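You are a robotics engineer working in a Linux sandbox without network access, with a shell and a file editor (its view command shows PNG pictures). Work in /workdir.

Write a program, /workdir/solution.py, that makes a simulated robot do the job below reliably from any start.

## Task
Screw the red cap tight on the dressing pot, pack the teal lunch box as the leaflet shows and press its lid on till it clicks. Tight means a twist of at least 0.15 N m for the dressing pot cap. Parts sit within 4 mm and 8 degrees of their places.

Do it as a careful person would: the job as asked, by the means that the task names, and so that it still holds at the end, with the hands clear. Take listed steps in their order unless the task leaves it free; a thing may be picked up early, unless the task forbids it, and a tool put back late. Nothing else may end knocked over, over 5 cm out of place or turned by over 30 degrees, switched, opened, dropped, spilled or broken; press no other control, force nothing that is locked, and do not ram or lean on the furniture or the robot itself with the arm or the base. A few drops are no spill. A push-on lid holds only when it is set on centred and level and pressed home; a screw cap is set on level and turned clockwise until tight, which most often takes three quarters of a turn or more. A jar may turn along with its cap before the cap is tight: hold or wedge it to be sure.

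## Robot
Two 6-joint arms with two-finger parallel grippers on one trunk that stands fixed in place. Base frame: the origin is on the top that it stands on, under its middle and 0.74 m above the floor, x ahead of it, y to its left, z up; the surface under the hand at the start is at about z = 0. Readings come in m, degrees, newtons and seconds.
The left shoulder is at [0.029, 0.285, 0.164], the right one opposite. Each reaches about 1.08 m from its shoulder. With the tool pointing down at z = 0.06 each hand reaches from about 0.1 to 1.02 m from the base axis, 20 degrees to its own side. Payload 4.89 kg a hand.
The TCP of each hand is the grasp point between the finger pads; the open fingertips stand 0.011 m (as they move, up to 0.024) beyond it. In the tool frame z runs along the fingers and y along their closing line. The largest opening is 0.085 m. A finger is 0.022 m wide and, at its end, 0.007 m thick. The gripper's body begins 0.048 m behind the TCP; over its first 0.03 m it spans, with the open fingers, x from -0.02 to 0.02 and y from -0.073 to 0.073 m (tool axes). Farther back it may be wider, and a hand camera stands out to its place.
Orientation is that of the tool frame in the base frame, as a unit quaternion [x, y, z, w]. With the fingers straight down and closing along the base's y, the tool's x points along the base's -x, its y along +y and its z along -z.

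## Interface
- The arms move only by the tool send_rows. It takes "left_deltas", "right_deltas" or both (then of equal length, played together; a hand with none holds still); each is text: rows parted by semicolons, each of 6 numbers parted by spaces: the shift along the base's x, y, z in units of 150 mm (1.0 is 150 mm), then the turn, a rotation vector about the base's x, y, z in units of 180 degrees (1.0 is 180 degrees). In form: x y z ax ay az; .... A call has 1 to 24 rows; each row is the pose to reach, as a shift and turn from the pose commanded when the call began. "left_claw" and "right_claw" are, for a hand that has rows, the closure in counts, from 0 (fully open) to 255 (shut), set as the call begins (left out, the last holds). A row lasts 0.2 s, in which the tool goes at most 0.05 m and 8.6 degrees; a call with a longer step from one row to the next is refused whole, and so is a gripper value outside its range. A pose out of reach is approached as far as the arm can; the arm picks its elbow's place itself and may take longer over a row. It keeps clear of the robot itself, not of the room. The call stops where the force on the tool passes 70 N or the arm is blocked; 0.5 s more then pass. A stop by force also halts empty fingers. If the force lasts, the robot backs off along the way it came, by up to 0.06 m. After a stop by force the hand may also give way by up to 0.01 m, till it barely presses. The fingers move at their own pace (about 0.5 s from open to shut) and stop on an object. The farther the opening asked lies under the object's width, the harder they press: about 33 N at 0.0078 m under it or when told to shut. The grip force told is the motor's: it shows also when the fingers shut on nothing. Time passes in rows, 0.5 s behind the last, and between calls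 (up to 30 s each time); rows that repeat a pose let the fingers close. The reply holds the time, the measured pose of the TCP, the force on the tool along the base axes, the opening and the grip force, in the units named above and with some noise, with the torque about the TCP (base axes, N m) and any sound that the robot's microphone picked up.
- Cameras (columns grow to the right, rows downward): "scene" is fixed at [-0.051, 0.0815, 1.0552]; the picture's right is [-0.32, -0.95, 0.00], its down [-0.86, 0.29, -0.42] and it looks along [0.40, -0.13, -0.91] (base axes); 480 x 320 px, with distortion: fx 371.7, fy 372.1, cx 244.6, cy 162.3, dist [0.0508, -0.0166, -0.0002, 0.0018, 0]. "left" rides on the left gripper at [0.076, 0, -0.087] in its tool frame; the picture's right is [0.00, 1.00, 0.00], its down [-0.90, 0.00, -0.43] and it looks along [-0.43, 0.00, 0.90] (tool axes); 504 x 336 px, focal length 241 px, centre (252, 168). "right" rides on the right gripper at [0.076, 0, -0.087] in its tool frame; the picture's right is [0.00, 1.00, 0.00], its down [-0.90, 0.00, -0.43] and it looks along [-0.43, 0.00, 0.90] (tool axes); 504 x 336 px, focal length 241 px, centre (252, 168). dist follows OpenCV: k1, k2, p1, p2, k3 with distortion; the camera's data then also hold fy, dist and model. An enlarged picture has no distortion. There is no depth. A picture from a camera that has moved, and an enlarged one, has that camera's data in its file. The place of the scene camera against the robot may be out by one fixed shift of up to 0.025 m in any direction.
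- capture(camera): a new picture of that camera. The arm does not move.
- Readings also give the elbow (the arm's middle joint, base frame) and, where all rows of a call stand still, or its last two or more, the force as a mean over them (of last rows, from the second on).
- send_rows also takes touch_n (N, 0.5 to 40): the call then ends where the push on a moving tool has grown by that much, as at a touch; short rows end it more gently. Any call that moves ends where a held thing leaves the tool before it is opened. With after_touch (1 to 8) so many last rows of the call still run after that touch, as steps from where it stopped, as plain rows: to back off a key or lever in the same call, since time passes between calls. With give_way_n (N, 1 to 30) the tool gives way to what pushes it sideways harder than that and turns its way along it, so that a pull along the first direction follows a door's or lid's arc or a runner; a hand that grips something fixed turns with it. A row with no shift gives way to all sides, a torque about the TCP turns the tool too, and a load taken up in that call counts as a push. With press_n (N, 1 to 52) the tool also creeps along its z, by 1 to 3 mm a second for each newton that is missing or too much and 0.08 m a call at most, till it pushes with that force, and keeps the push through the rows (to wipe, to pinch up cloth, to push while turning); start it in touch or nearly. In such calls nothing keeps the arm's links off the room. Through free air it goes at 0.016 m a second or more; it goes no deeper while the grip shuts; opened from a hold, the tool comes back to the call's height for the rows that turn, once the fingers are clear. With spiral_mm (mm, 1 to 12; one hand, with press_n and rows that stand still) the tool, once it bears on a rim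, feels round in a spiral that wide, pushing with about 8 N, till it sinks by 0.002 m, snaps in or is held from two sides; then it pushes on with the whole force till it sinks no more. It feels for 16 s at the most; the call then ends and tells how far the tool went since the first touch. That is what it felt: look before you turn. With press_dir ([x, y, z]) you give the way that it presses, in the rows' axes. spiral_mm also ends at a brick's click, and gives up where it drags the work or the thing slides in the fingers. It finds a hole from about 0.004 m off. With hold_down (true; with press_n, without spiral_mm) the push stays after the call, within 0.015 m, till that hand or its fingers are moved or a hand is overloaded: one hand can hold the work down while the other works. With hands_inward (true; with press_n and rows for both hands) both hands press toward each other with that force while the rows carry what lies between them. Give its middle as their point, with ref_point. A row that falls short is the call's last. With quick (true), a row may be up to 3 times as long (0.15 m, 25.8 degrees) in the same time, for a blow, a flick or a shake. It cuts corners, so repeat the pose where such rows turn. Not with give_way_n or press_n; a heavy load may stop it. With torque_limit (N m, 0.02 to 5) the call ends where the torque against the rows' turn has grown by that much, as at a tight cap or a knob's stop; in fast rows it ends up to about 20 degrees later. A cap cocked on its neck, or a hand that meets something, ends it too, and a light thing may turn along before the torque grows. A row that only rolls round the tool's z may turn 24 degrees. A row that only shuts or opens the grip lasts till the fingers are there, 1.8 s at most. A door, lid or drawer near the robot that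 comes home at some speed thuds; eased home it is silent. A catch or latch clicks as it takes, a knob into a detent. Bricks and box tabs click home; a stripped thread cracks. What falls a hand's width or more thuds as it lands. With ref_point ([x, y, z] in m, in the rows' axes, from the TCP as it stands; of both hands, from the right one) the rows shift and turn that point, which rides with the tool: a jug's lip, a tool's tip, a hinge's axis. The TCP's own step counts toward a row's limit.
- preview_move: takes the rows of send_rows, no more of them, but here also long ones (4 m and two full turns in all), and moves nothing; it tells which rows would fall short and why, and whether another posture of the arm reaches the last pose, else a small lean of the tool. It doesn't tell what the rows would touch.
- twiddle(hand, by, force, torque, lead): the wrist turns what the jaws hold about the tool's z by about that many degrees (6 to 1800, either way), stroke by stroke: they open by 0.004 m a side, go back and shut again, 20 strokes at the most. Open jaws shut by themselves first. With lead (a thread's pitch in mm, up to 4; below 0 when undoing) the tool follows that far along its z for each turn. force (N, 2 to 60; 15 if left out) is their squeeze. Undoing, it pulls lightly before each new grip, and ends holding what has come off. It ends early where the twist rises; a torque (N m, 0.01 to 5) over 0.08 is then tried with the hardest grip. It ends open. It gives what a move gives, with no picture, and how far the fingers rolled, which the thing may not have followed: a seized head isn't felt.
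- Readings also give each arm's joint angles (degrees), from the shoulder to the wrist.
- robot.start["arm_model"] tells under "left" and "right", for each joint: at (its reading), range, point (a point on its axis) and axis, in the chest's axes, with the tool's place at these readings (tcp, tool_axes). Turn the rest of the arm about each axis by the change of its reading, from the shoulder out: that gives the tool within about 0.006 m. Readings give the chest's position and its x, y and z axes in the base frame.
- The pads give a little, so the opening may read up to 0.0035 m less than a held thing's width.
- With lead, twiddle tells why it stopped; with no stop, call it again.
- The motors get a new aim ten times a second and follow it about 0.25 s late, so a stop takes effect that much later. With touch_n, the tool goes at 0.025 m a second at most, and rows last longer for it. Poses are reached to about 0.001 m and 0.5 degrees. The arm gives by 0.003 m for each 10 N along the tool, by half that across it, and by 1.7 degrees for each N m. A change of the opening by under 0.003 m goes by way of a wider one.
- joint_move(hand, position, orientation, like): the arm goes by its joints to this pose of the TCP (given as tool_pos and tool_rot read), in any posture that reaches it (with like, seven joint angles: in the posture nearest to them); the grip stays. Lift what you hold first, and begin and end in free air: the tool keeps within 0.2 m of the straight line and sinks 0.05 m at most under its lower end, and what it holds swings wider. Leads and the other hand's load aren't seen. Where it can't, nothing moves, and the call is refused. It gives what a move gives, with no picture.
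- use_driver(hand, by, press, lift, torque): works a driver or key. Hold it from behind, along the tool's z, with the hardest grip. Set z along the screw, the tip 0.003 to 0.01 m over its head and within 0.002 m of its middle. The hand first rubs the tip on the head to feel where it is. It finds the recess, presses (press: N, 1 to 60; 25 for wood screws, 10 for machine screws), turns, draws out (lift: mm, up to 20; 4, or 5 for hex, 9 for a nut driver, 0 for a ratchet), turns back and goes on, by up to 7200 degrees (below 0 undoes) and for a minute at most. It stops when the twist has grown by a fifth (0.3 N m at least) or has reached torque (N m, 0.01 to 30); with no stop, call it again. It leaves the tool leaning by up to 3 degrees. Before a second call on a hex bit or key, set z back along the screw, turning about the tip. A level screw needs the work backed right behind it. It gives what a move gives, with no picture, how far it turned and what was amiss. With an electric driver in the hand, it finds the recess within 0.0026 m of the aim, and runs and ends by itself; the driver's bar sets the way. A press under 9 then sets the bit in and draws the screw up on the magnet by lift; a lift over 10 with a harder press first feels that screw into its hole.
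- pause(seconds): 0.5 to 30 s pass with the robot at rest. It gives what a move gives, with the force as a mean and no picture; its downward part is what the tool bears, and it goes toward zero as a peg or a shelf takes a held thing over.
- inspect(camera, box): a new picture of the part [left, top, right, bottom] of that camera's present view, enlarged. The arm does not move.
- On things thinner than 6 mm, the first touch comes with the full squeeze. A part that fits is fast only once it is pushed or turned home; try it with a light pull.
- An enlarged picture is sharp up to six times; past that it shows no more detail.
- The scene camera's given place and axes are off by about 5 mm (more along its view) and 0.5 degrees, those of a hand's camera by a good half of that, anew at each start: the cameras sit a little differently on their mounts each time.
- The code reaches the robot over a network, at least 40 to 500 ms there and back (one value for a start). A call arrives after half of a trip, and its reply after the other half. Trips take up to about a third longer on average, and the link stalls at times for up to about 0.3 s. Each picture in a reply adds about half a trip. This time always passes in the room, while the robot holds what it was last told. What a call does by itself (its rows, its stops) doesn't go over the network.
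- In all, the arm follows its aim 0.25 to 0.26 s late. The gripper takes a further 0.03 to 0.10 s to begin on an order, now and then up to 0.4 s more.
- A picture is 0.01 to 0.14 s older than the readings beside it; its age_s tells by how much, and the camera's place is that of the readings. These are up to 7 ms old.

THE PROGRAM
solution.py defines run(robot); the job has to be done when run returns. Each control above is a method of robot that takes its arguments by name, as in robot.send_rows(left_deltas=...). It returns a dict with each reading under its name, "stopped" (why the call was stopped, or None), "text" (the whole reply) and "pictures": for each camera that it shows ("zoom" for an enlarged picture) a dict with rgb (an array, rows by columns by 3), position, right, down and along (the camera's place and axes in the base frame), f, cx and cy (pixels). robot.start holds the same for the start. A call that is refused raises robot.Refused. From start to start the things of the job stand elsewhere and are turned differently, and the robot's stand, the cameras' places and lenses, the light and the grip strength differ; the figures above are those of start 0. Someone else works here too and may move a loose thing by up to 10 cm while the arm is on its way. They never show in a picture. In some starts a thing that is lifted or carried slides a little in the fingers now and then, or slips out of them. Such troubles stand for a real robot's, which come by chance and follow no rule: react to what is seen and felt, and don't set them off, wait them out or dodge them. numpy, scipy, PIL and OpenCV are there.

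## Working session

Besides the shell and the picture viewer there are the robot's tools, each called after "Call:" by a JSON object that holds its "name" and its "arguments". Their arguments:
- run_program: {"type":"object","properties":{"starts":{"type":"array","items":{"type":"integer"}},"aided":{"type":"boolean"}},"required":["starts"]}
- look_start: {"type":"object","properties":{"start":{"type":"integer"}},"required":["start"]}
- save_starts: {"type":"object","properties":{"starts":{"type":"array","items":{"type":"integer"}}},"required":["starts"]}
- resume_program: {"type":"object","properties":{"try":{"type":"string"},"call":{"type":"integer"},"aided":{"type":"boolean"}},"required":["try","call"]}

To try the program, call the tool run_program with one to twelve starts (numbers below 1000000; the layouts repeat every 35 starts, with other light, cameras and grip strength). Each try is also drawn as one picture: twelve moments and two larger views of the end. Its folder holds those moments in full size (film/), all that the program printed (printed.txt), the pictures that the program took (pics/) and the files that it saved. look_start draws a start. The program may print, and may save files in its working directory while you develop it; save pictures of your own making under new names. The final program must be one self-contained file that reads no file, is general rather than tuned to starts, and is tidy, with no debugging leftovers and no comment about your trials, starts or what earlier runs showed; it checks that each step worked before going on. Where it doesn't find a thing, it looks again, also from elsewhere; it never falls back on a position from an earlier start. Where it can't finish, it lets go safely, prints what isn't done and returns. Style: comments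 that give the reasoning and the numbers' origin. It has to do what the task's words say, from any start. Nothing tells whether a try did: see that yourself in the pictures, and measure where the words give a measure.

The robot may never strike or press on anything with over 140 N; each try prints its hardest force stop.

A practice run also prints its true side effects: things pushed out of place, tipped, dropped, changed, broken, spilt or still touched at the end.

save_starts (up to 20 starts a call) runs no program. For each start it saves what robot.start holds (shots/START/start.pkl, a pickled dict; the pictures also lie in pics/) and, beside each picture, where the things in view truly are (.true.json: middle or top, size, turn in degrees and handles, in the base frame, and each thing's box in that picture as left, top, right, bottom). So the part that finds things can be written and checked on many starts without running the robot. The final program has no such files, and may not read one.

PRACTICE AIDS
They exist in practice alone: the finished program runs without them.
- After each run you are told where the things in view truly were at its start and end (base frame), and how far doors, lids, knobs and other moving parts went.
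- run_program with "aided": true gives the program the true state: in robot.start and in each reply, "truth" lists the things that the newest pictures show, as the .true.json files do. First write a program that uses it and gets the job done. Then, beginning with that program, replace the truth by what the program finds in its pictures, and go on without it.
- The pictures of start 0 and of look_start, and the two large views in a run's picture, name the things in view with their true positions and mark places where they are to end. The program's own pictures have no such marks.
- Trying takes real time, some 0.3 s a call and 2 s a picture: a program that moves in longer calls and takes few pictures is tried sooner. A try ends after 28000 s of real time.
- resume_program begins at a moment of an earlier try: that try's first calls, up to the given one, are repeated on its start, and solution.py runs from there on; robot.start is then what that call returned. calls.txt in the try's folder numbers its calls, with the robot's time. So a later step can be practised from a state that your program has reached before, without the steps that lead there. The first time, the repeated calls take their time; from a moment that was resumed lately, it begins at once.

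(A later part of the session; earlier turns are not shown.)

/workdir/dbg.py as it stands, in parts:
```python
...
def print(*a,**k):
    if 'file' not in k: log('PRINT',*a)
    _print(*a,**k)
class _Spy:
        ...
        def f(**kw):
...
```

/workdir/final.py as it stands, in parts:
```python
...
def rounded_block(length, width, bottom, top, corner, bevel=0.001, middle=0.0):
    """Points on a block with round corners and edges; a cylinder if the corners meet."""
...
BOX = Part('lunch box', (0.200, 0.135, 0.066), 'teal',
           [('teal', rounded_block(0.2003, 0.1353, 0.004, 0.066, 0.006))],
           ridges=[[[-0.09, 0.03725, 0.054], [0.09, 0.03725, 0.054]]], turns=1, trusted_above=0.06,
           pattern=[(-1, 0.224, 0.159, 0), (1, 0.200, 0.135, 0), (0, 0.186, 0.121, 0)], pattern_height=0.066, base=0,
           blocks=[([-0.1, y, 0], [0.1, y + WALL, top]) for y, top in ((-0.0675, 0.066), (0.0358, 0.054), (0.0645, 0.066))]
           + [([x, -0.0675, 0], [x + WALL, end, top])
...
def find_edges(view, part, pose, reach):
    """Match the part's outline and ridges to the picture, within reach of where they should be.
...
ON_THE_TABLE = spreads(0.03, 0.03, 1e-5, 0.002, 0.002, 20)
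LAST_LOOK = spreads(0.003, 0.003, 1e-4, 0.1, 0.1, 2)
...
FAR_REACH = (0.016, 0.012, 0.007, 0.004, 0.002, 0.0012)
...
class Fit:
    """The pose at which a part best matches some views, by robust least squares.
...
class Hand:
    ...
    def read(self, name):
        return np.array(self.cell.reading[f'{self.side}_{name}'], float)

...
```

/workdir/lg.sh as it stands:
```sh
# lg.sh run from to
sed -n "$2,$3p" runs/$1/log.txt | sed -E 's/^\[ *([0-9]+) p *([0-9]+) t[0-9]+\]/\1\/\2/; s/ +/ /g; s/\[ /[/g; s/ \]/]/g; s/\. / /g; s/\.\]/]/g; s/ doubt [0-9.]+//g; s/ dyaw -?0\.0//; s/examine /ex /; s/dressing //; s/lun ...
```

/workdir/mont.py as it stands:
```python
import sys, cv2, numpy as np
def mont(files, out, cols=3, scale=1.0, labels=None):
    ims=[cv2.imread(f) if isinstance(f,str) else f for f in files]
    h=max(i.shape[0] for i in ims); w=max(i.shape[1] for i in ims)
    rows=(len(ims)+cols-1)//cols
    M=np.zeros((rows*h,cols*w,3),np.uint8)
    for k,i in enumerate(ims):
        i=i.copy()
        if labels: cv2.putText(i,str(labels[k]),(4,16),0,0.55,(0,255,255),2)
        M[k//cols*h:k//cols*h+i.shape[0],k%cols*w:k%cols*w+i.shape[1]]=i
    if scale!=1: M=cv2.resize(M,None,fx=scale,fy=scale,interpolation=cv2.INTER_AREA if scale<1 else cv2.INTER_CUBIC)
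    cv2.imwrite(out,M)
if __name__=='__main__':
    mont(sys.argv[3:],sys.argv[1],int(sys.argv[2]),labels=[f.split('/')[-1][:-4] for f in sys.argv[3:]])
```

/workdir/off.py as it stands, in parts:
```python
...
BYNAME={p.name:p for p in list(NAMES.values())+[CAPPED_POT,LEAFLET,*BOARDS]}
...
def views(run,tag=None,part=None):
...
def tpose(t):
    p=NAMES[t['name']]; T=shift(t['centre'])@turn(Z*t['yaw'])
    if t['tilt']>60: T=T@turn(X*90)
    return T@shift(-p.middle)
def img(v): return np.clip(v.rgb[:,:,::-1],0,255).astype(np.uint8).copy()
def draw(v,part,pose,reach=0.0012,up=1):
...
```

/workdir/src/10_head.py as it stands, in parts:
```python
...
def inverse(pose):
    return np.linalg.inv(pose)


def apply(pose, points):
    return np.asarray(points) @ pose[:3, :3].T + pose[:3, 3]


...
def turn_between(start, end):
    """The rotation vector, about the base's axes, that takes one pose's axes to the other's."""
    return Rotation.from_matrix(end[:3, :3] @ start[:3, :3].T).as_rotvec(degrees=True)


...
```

```bash
cd /workdir && grep -n "" runs/020_start3/log.txt | grep -n "ice brick\|PRINT" | head -0; sh lg.sh 020_start3 30 400 170 | grep -v "touch_n\|move_box" | awk -F/ '$1>165' | head -110
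```

```text
166/61 pick grip 0.0547 20.3
168/62 in hand ice brick at [225 65 97] err [-0.7 0 1.4] tilt 0.4/0 dyaw -0.1 moved [1.3 0.5 -1.5] [-0.2 -0 -0.1] sh [1.0] [103]
176/67 ex box at [233 4 33] err [0.2 -0.9 0] tilt 0.0/0 sh [1 0.99] n [119 164]
179/68 in hand ice brick at [266 19 96] err [-0.9 -0.4 2.6] tilt 0.5/0 dyaw -0.1 moved [0.2 -0.1 -0.7] [0 0.3 0.1] sh [1.0] [102]
187/73 ex box at [233 5 33] err [0.4 -0.5 0] tilt 0.0/0 sh [0.84 0.99] n [121 158]
190/74 in hand ice brick at [268 15 99] err [-0.2 -0.8 2.7] tilt 0.1/0 dyaw 0.1 moved [-0 -0 -0.1] [0 -0.3 -0] sh [0.99] [103]
198/79 ex box at [234 5 33] err [0.8 -0.4 0] tilt 0.0/0 dyaw -0.1 sh [0.88 0.84] n [121 161]
201/80 in hand ice brick at [266 14 96] err [-0.9 0 1.7] tilt 0.3/0 dyaw 0.4 moved [-0.1 -0 -0.1] [0 0.2 -0.1] sh [0.99] [103]
209/85 ex box at [234 5 33] err [0.5 -0.5 0] tilt 0.0/0 dyaw -0.1 sh [0.88 0.88] n [121 160]
209/85 PRINT Setback: the ice brick does not go into its cell.
209/85 set_aside ice brick
210/86 in hand ice brick at [368 -161 229] err [1.1 1 1] tilt 0.5/0 dyaw 0.5 moved [-0.2 0 0.9] [-0 -0.1 0] sh [1.0] [102]
216/86 feel True off [-0 -1.6 13.2]
224/90 ex ice brick at [360 -449 8] err [-0.7 0.3 -0] tilt 0.0/0 dyaw 0.1 sh [1 1] n [120 120]
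224/90 pick ice brick right cost -13.6 lean 0 open 0.079 tool yaw 0 goal [0.267 0.016 0.004]
231/91 feel False off [-1.3 -0.6 0.7] last fit ice brick at [362 -448 8] err [0.8 0.5 0] tilt 0.0/0 dyaw 0.1 sh [1] n [120]
233/91 pick grip 0.0547 21.3
237/92 in hand ice brick at [270 14 99] err [-0.1 0.3 2.6] tilt 0.0/0 dyaw 0.3 moved [0.8 0.3 -2.2] [-0.1 0.1 0.1] sh [1.0] [102]
245/97 ex box at [234 5 33] err [0.9 -0.5 -0] tilt 0.0/0 sh [0.83 0.84] n [160 123]
248/98 in hand ice brick at [266 14 96] err [0.1 -0.7 2.3] tilt 0.3/0 dyaw 0.2 moved [-0 0 -0] [0 0.3 -0.2] sh [0.98] [103]
256/103 ex box at [233 4 33] err [0.2 -0.5 0] tilt 0.0/0 sh [0.79 0.98] n [98 165]
259/104 in hand ice brick at [265 15 96] err [-0.5 -0.2 1.7] tilt 0.5/1 dyaw 0.4 moved [-0.1 0 -0.1] [0 -0.3 0.2] sh [0.99] [102]
268/109 ex box at [233 5 33] err [0.2 -0.1 0] tilt 0.0/0 dyaw -0.1 sh [0.88 0.98] n [121 165]
272/110 in hand ice brick at [266 16 95] err [-0.9 -0.2 2.2] tilt 0.5/1 dyaw -0.2 moved [-0 0 0] [-0 0 0.1] sh [0.99] [103]
280/115 ex box at [233 5 33] err [0.1 -0.4 0] tilt 0.0/0 sh [0.8 0.97] n [98 165]
280/115 PRINT Setback: the ice brick does not go into its cell.
280/115 set_aside ice brick
281/116 in hand ice brick at [366 -162 228] err [-0 0.8 0.6] tilt 0.5/0 dyaw 0.4 moved [-0.2 0 1] [0 0.2 -0.1] sh [0.95] [103]
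286/116 feel True off [1.7 1.4 13.3]
294/120 ex ice brick at [401 -445 8] err [-0.9 0.6 0] tilt 0.0/0 dyaw 0.7 sh [1 0.99] n [120 120]
294/120 pick ice brick right cost -18.4 lean 0 open 0.063 tool yaw -90 goal [0.266 0.016 0.004]
301/121 feel False off [-0.5 0.3 0.2] last fit ice brick at [402 -446 8] err [-0.1 -0.3 0] tilt 0.0/0 dyaw 0.6 sh [1] n [120]
303/121 pick grip 0.0549 20.7
307/122 in hand ice brick at [266 18 98] err [-0.6 -0.3 2] tilt 0.6/0 moved [0.7 0.3 -1.9] [-0.1 0.1 -0] sh [0.99] [102]
312/123 feel False off [-0.1 -0.6 0.7] last fit box at [231 4 33] err [-2 -1.3 0] tilt 0.0/0 dyaw 0.1 sh [0.56] n [91]
319/125 look_into_box ice brick at [267 16 11] err [0.5 -0.9 -1.5] tilt 1.7/0 dyaw 0.2 sh [1 0.85] n [86 74] misfit [1.6 1.7]
325/129 ex salad tub at [402 348 28] err [1 0.4 0] tilt 0.0/0 dyaw -0.4 sh [0.96 0.76] n [119 119]
325/129 pick salad tub left cost -8.4 lean 0 open 0.028 tool yaw -99 goal [0.267 0.015 0.02]
333/130 feel False off [-0.3 0.1 -0.3] last fit salad tub at [401 348 28] err [-0.1 0.2 0] tilt 0.0/0 dyaw -0.3 sh [0.59] n [102]
335/130 pick grip 0.0041 17.4
338/131 in hand salad tub at [269 16 110] err [-0.2 -0.1 1.8] tilt 0.3/0 dyaw -0.2 moved [0.3 -0.4 -1.8] [0.3 0.3 0.3] sh [0.82] [83]
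343/132 feel True off [-1 0.6 1.9] last fit box at [233 5 33] err [0.3 -0.4 0] tilt 0.0/0 sh [0.72] n [123]
350/134 look_into_box salad tub at [265 16 41] err [0.1 -0.6 1.4] tilt 0.3/0 dyaw -0.2 sh [0.97 0.94] n [119 119] misfit [2.6 0.4]
356/138 ex capped pot at [381 93 28] err [-0.2 -0.6 -0] tilt 0.0/0 sh [0.97 0.97] n [112 109]
356/138 pick capped pot left cost -7.6 lean 0 open 0.068 tool yaw 39 goal [0.167 -0.001 0.004]
365/139 feel False off [0.3 0.1 1] last fit capped pot at [382 94 28] err [0.6 -0.3 0] tilt 0.0/0 sh [0.86] n [128]
367/139 pick grip 0.044 20.9
371/140 in hand capped pot at [170 0 117] err [0.9 0 1.8] tilt 0.6/0 moved [1.1 -0.3 -1.7] [0.2 -0.7 0] sh [0.85] [99]
376/141 feel True off [0.4 0.5 -0.1] last fit box at [234 4 33] err [-0.3 -0.6 0] tilt 0.0/0 dyaw -0.3 sh [0.86] n [80]
384/143 look_into_box capped pot at [167 -1 34] err [0.3 0.3 2.3] tilt 1.4/0 sh [0.68 0.79] n [34 43] misfit [2.3 1.4]
390/147 ex chickpea tub at [59 -295 28] err [0 0.3 -0] tilt 0.0/0 dyaw -0.2 sh [0.83 0.82] n [172 172]
390/147 relocate chickpea tub
390/147 pick chickpea tub right cost -0.5 lean 45 open 0.080 tool yaw -83 goal [0.28 0.153 0]
397/148 feel False off [0.5 -0.5 -0] last fit chickpea tub at [60 -297 28] err [1.1 -1.6 0] tilt 0.0/0 dyaw 0.1 sh [0.79] n [120]
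399/148 pick grip 0.0571 20.7
399/148 PRINT Setback: there is no clear way for the right hand.
399/148 set_aside chickpea tub
400/149 in hand chickpea tub at [62 -296 119] err [-0.3 0.2 1.6] tilt 0.2/0 dyaw 0.1 moved [0.3 -0 -1.8] [0.1 -0.1 -0.1] sh [0.65, 0.61, 0.65, 0.62, 0.37, 0.62] [108]
405/149 feel True off [-1.2 0.8 12.7]
413/153 ex chickpea tub at [359 -426 28] err [0.2 0.5 0] tilt 0.0/0 dyaw 0.3 sh [0.72 0.81] n [172 172]
413/153 pick chickpea tub right cost -12.9 lean 0 open 0.070 tool yaw 120 goal [0.171 0.051 0.004]
421/154 feel False off [1.3 -1.1 -0.9] last fit chickpea tub at [358 -426 28] err [-0.6 0.7 0] tilt 0.0/0 dyaw 0.7 sh [0.77] n [172]
423/154 pick grip 0.0461 20.3
425/155 in hand chickpea tub at [170 52 114] err [-0.1 0.2 0.1] tilt 0.5/0 dyaw -0.2 moved [0 0 0] [0 0 0] sh [0.27, 0.28, 0.26, 0.26, 0.23, 0.19] [139]
425/155 PRINT Setback: the chickpea tub does not lie in the fingers as it should.
425/155 set_aside chickpea tub
426/156 in hand chickpea tub at [170 52 114] err [-0.1 0.2 0.1] tilt 0.5/0 dyaw -0.2 moved [0 0 0] [0 0 0] sh [0.24, 0.27, 0.26, 0.28, 0.23, 0.19] [139]
432/156 feel True off [0.9 0.9 12.1]
441/160 ex chickpea tub at [141 173 28] err [0.3 0.2 0] tilt 0.0/0 dyaw -0.3 sh [0.86 0.78] n [172 172]
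441/160 pick chickpea tub left cost -21.6 lean 0 open 0.054 tool yaw 180 goal [0.171 0.051 0.004]
451/161 feel False off [1 -0.4 -0.6] last fit chickpea tub at [141 173 28] err [-0.1 0.4 0] tilt 0.0/0 dyaw -0.3 sh [0.79] n [172]
453/161 pick grip 0.0458 21.0
455/162 in hand chickpea tub at [171 50 119] err [0.5 0.5 -0.5] tilt 0.3/0 dyaw 0.2 moved [0 0 0] [0 0 0] sh [0.29, 0.29, 0.3, 0.31, 0.25, 0.17] [136]
455/162 PRINT Setback: the chickpea tub does not lie in the fingers as it should.
455/162 set_aside chickpea tub
456/163 in hand chickpea tub at [171 50 119] err [0.5 -0.5 -0.5] tilt 0.3/0 dyaw 0.2 moved [0 0 0] [0 0 0] sh [0.28, 0.3, 0.29, 0.3, 0.26, 0.15] [134]
461/163 feel True off [-0.2 -0.5 11.9]
469/167 ex chickpea tub at [299 151 28] err [-0.8 -0.6 0] tilt 0.0/0 dyaw 0.5 sh [0.89 0.86] n [172 172]
469/167 pick chickpea tub left cost -19.7 lean 0 open 0.054 tool yaw -119 goal [0.171 0.051 0.004]
476/168 feel False off [-0.3 -0.5 -1.4] last fit chickpea tub at [299 152 28] err [-1 -0.3 0] tilt 0.0/0 dyaw 0.5 sh [0.9] n [172]
478/168 pick grip 0.0455 20.5
480/169 in hand chickpea tub at [171 51 118] err [0.3 -0.6 1.5] tilt 1.2/0 dyaw 1.1 moved [0.4 -0.3 -1.7] [0.1 1.2 0.1] sh [0.81] [139]
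485/170 feel False off [0 1.4 0.8] last fit box at [235 4 33] err [2.1 -0.5 0] tilt 0.0/0 dyaw 0.4 sh [0.69] n [68]
491/172 look_into_box chickpea tub at [173 50 33] err [-0.2 0.1 1.1] tilt 0.6/0 dyaw -0.5 sh [0.63 0.62] n [95 102] misfit [1.5 0.7]
497/176 ex fork at [286 316 20] err [-0.4 0.1 0] tilt 0.0/0 dyaw 0.2 sh [0.95 0.88] n [172 144]
497/176 pick fork right cost -5.1 lean 0 open 0.036 tool yaw 90 goal [0.23 -0.047 0.046]
505/177 feel False off [-0.3 1.1 1.9] last fit fork at [285 316 20] err [-0.9 -0 0] tilt 0.0/0 dyaw 0.4 sh [0.94] n [133]
507/177 pick grip 0.0119 20.7
509/178 in hand fork at [230 -45 94] err [-0.1 0.4 2.6] tilt 0.5/0 dyaw 0.1 moved [0.5 0.3 -2.3] [-0.1 -0.4 0.2] sh [0.75, 0.76, 0.73, 0.78, 0.67, 0.57] [102]
517/183 ex box at [234 5 33] err [0.7 0.9 0] tilt 0.0/0 dyaw 179.9 sh [0.79 0.96] n [76 90]
521/184 in hand fork at [236 56 91] err [0.6 -1.1 3] tilt 0.5/0 dyaw 0.1 moved [-0.4 0 -0.6] [-0 0.6 0.1] sh [0.72, 0.69, 0.6, 0.65, 0.6, 0.38] [103]
526/185 feel False off [-0.7 -0.2 0.8] last fit box at [234 4 33] err [0.5 -0.3 0] tilt 0.0/0 dyaw -179.4 sh [0.69] n [54]
534/187 look_into_box fork at [236 56 67] err [0.2 0.6 2.8] tilt 1.9/0 dyaw -0.2 sh [0.87 0.87] n [100 77] misfit [16.8 2.1]
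534/187 PRINT Setback: the fork does not sit in its place.
541/191 ex fork at [235 55 65] err [-0.7 0.2 1.4] tilt 0.1/0 dyaw -0.4 sh [0.86 0.72] n [195 139]
541/191 relocate fork
541/191 pick fork right cost -7.5 lean 15 open 0.036 tool yaw 176 goal [0.26 0.153 0]
549/192 feel False off [0.6 1.4 0.8] last fit fork at [236 55 65] err [-0 -0.2 1.4] tilt 0.1/0 dyaw -0.4 sh [0.89] n [129]
550/192 PRINT Setback: the fingers shut to 17 mm instead of 12 mm.
560/196 ex fork at [236 54 65] err [-1.3 0.6 1.3] tilt 0.1/0 dyaw -0.5 sh [0.75 0.85] n [185 147]
560/196 relocate fork
560/196 pick fork right cost -12.6 lean 30 open 0.036 tool yaw 173 goal [0.2 0.173 0]
567/197 feel False off [-1.2 0.6 0.4] last fit fork at [237 52 65] err [0.3 -0.6 1.3] tilt 0.1/0 dyaw -0.4 sh [0.85] n [129]
568/197 PRINT Setback: the fingers shut to 18 mm instead of 12 mm.
578/201 ex fork at [236 50 66] err [-0.4 0 1.8] tilt 0.2/0 dyaw -0.4 sh [0.67 0.92] n [182 170]
578/201 pick fork left cost -13.2 lean 0 open 0.020 tool yaw -7 goal [0.237 0.056 0.046]
586/202 feel True off [0.5 0.6 1.7] last fit fork at [236 50 66] err [0.5 -0 1.8] tilt 0.2/0 dyaw 0.5 sh [0.91] n [128]
587/202 PRINT Setback: the fingers shut to 0 mm instead of 12 mm.
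596/206 ex fork at [236 48 66] err [-0.2 -0.2 1.5] tilt 0.1/0 dyaw -0.2 sh [0.8 0.95] n [151 162]
596/206 pick fork left cost -17.9 lean 0 open 0.026 tool yaw 173 goal [0.237 0.056 0.046]
```

```bash
cd /workdir && cat > t_v.py <<'E'
# t_v.py run:id:part ...   draws the part at its noted pose
exec(open('off.py').read())
ims=[];lab=[];C={}
for spec in sys.argv[1:]:
    r,i,n=spec.split(':'); V=C.setdefault(r,None) or views(r); C[r]=V; v=V[int(i)-1]
    if n:
        p=BYNAME[n]; pose=v.things[p]; f=Fit(p,[v],pose,LAST_LOOK,FAR_REACH[2:]); print(spec,v.tag,round(f.share,2),f.tried); ims.append(draw(v,p,f.pose))
    else: ims.append(img(v))
    lab.append(spec[4:])
mont(ims,'v/m.png',4,0.8,lab)
E
python t_v.py "020_start3:69:lunch box" "020_start3:93:lunch box" "020_start3:123:lunch box" "020_start3:179:lunch box" "020_start3:155:chickpea tub" "020_start3:162:chickpea tub" "020_start3:149:chickpea tub" "020_start5:100:chickpea tub"
```

```text
020_start3:69:lunch box pack 0.49 [90]
020_start3:93:lunch box pack 0.45 [89]
020_start3:123:lunch box pack 0.56 [91]
020_start3:179:lunch box pack 0.44 [66]
020_start3:155:chickpea tub measure_load 0.18 [141]
020_start3:162:chickpea tub measure_load 0.27 [136]
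020_start3:149:chickpea tub measure_load 0.42 [105]
020_start5:100:chickpea tub measure_load 0.58 [148]
```

View /workdir/v/m.png

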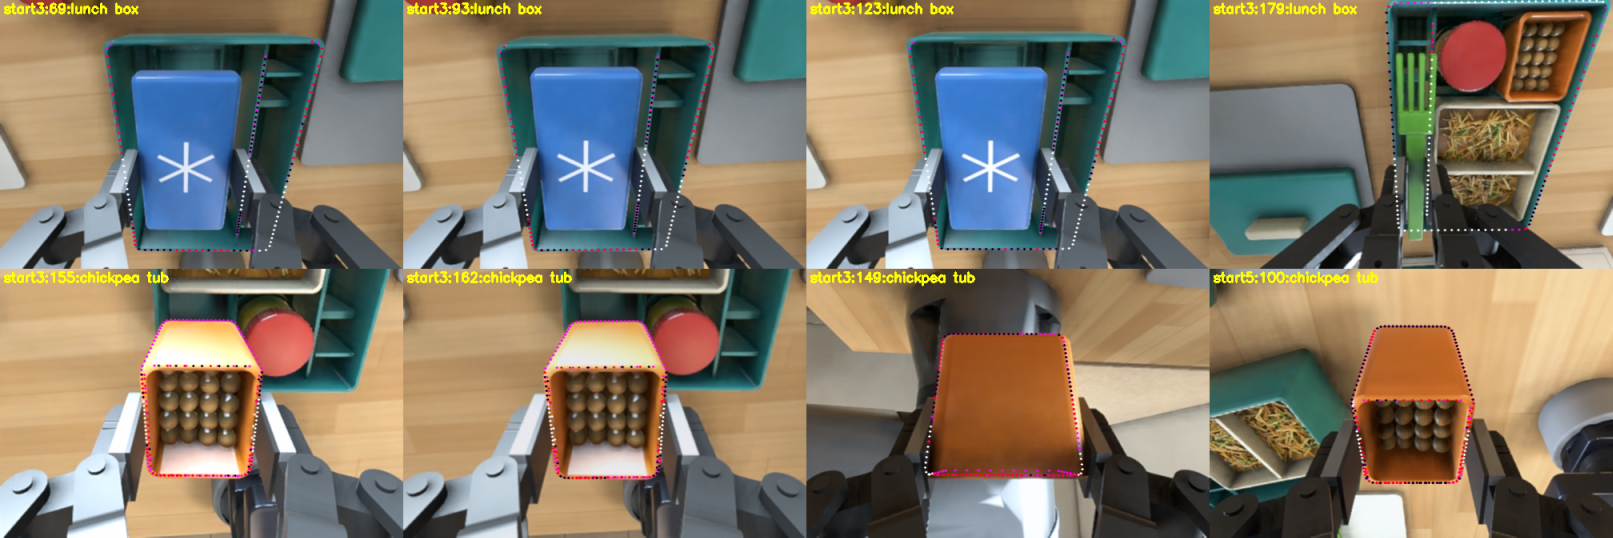

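```bash
cd /workdir && cat > t_cal2.py <<'E'
exec(open('off.py').read())
D=[]
for r in sorted(glob.glob('runs/018*'))+sorted(glob.glob('runs/020*')):
  A=views(r,'calibrate')
  for side in('left','right'):
    V=[v for v in A if v.side==side][1:5]
    if len(V)==4: D.append((V,tpose(V[-1].truth['teal lunch box'])))
for spec in sys.argv[1:]:
    l,w,h,b,rz=[float(x)/1000 for x in spec.split(',')]
    BOX.pieces=[('teal',rounded_block(l,w,0.004,h,0.006,b))]; BOX.ridges[...,2]=rz; M=[];s=n=0
    for V,T in D:
        H=V[0].hand; H.mount=np.eye(4); f=Fit(BOX,V,T,ON_THE_TABLE,FAR_REACH[2:],hand=H); M.append([*H.mount[:3,3]*1000,*turn_between(np.eye(4),H.mount),*(f.pose-T)[:2,3]*1000])
        for v in V:
            pts,pl,tr=find_edges(v,BOX,f.pose,0.002); m=(pl*apply(inverse(v.camera),apply(f.pose,pts))).sum(1); s+=np.exp(-0.5*(m/0.4)**2).sum(); n+=tr
    M=np.array(M); print(spec,round(s/n,4),M.mean(0).round(2),M.std(0).round(2),flush=True)
E
export OMP_NUM_THREADS=1 OPENBLAS_NUM_THREADS=1; python t_cal2.py 200.3,135.3,66,1,54 200,135,66,1,54 199.4,134.6,66,1,54 199,134,66,1,54 200.6,135.6,66,1,54 201,136,66,1,54 > v/a.txt & python t_cal2.py 200,135,65,1,54 200,135,67,1,54 200,135,66,1.5,54 200,135,66,0.4,54 200,135,66,1,55 200,135,66,1,53 > v/b.txt; wait; cat v/a.txt v/b.txt; grep -h "in hand" runs/020*/log.txt | sed -E 's/.*in hand (.*) at .* err \[ *([-0-9.]+) +([-0-9.]+) +([-0-9.]+) *\].*/\1:\4/' | awk -F: '{s[$1]+=$2;n[$1]++;q[$1]+=$2*$2} END{for(k in s)print k,n[k],s[k]/n[k],sqrt(q[k]/n[k]-(s[k]/n[k])^2)}'
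```

```text
200.3,135.3,66,1,54 0.6795 [ 0.28 -0.03 -1.27 -0.01  0.03 -0.    0.28  0.05] [1.6  1.64 3.43 0.1  0.12 0.04 0.35 0.33]
200,135,66,1,54 0.6888 [ 0.28 -0.14 -0.78 -0.01  0.03 -0.    0.28  0.04] [1.6  1.64 3.44 0.1  0.13 0.04 0.35 0.34]
199.4,134.6,66,1,54 0.6927 [ 0.28 -0.31 -0.02 -0.02  0.03 -0.    0.28  0.04] [1.61 1.64 3.43 0.1  0.12 0.04 0.35 0.35]
199,134,66,1,54 0.6911 [ 0.28 -0.49  0.79 -0.02  0.03 -0.    0.27  0.04] [1.61 1.61 3.43 0.11 0.12 0.04 0.35 0.38]
200.6,135.6,66,1,54 0.6681 [ 0.27  0.08 -1.74 -0.01  0.03  0.    0.28  0.05] [1.6  1.64 3.43 0.11 0.13 0.04 0.35 0.32]
201,136,66,1,54 0.6486 [ 0.25  0.23 -2.36 -0.01  0.03  0.    0.28  0.05] [1.59 1.63 3.41 0.1  0.12 0.04 0.36 0.32]
200,135,65,1,54 0.7017 [ 0.27 -0.29  0.1  -0.    0.03 -0.    0.31  0.05] [1.61 1.63 3.46 0.11 0.12 0.04 0.36 0.35]
200,135,67,1,54 0.6684 [ 0.31  0.04 -1.63 -0.02  0.03 -0.    0.27  0.04] [1.6  1.64 3.4  0.1  0.12 0.04 0.34 0.34]
200,135,66,1.5,54 0.6938 [ 0.28 -0.22 -0.35 -0.01  0.03 -0.    0.29  0.05] [1.61 1.64 3.45 0.11 0.12 0.04 0.36 0.35]
200,135,66,0.4,54 0.6799 [ 0.29 -0.04 -1.29 -0.02  0.03 -0.    0.27  0.04] [1.61 1.63 3.43 0.1  0.12 0.04 0.34 0.34]
200,135,66,1,55 0.6829 [ 0.27 -0.02 -0.84 -0.01  0.03 -0.    0.26  0.04] [1.59 1.63 3.46 0.1  0.12 0.04 0.35 0.35]
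200,135,66,1,53 0.6724 [ 0.28 -0.23 -0.72 -0.02  0.03 -0.    0.32  0.05] [1.62 1.63 3.41 0.11 0.13 0.04 0.34 0.34]
dressing pot 5 1.34 0.757892
cap 11 0.6 0.761577
lid 2 1.35 0.35
chickpea tub 10 0.41 0.717565
capped dressing pot 12 0.75 0.651281
ice brick 14 1.57857 0.841918
fork 5 2.54 0.397995
salad tub 4 1.1 0.913783
```

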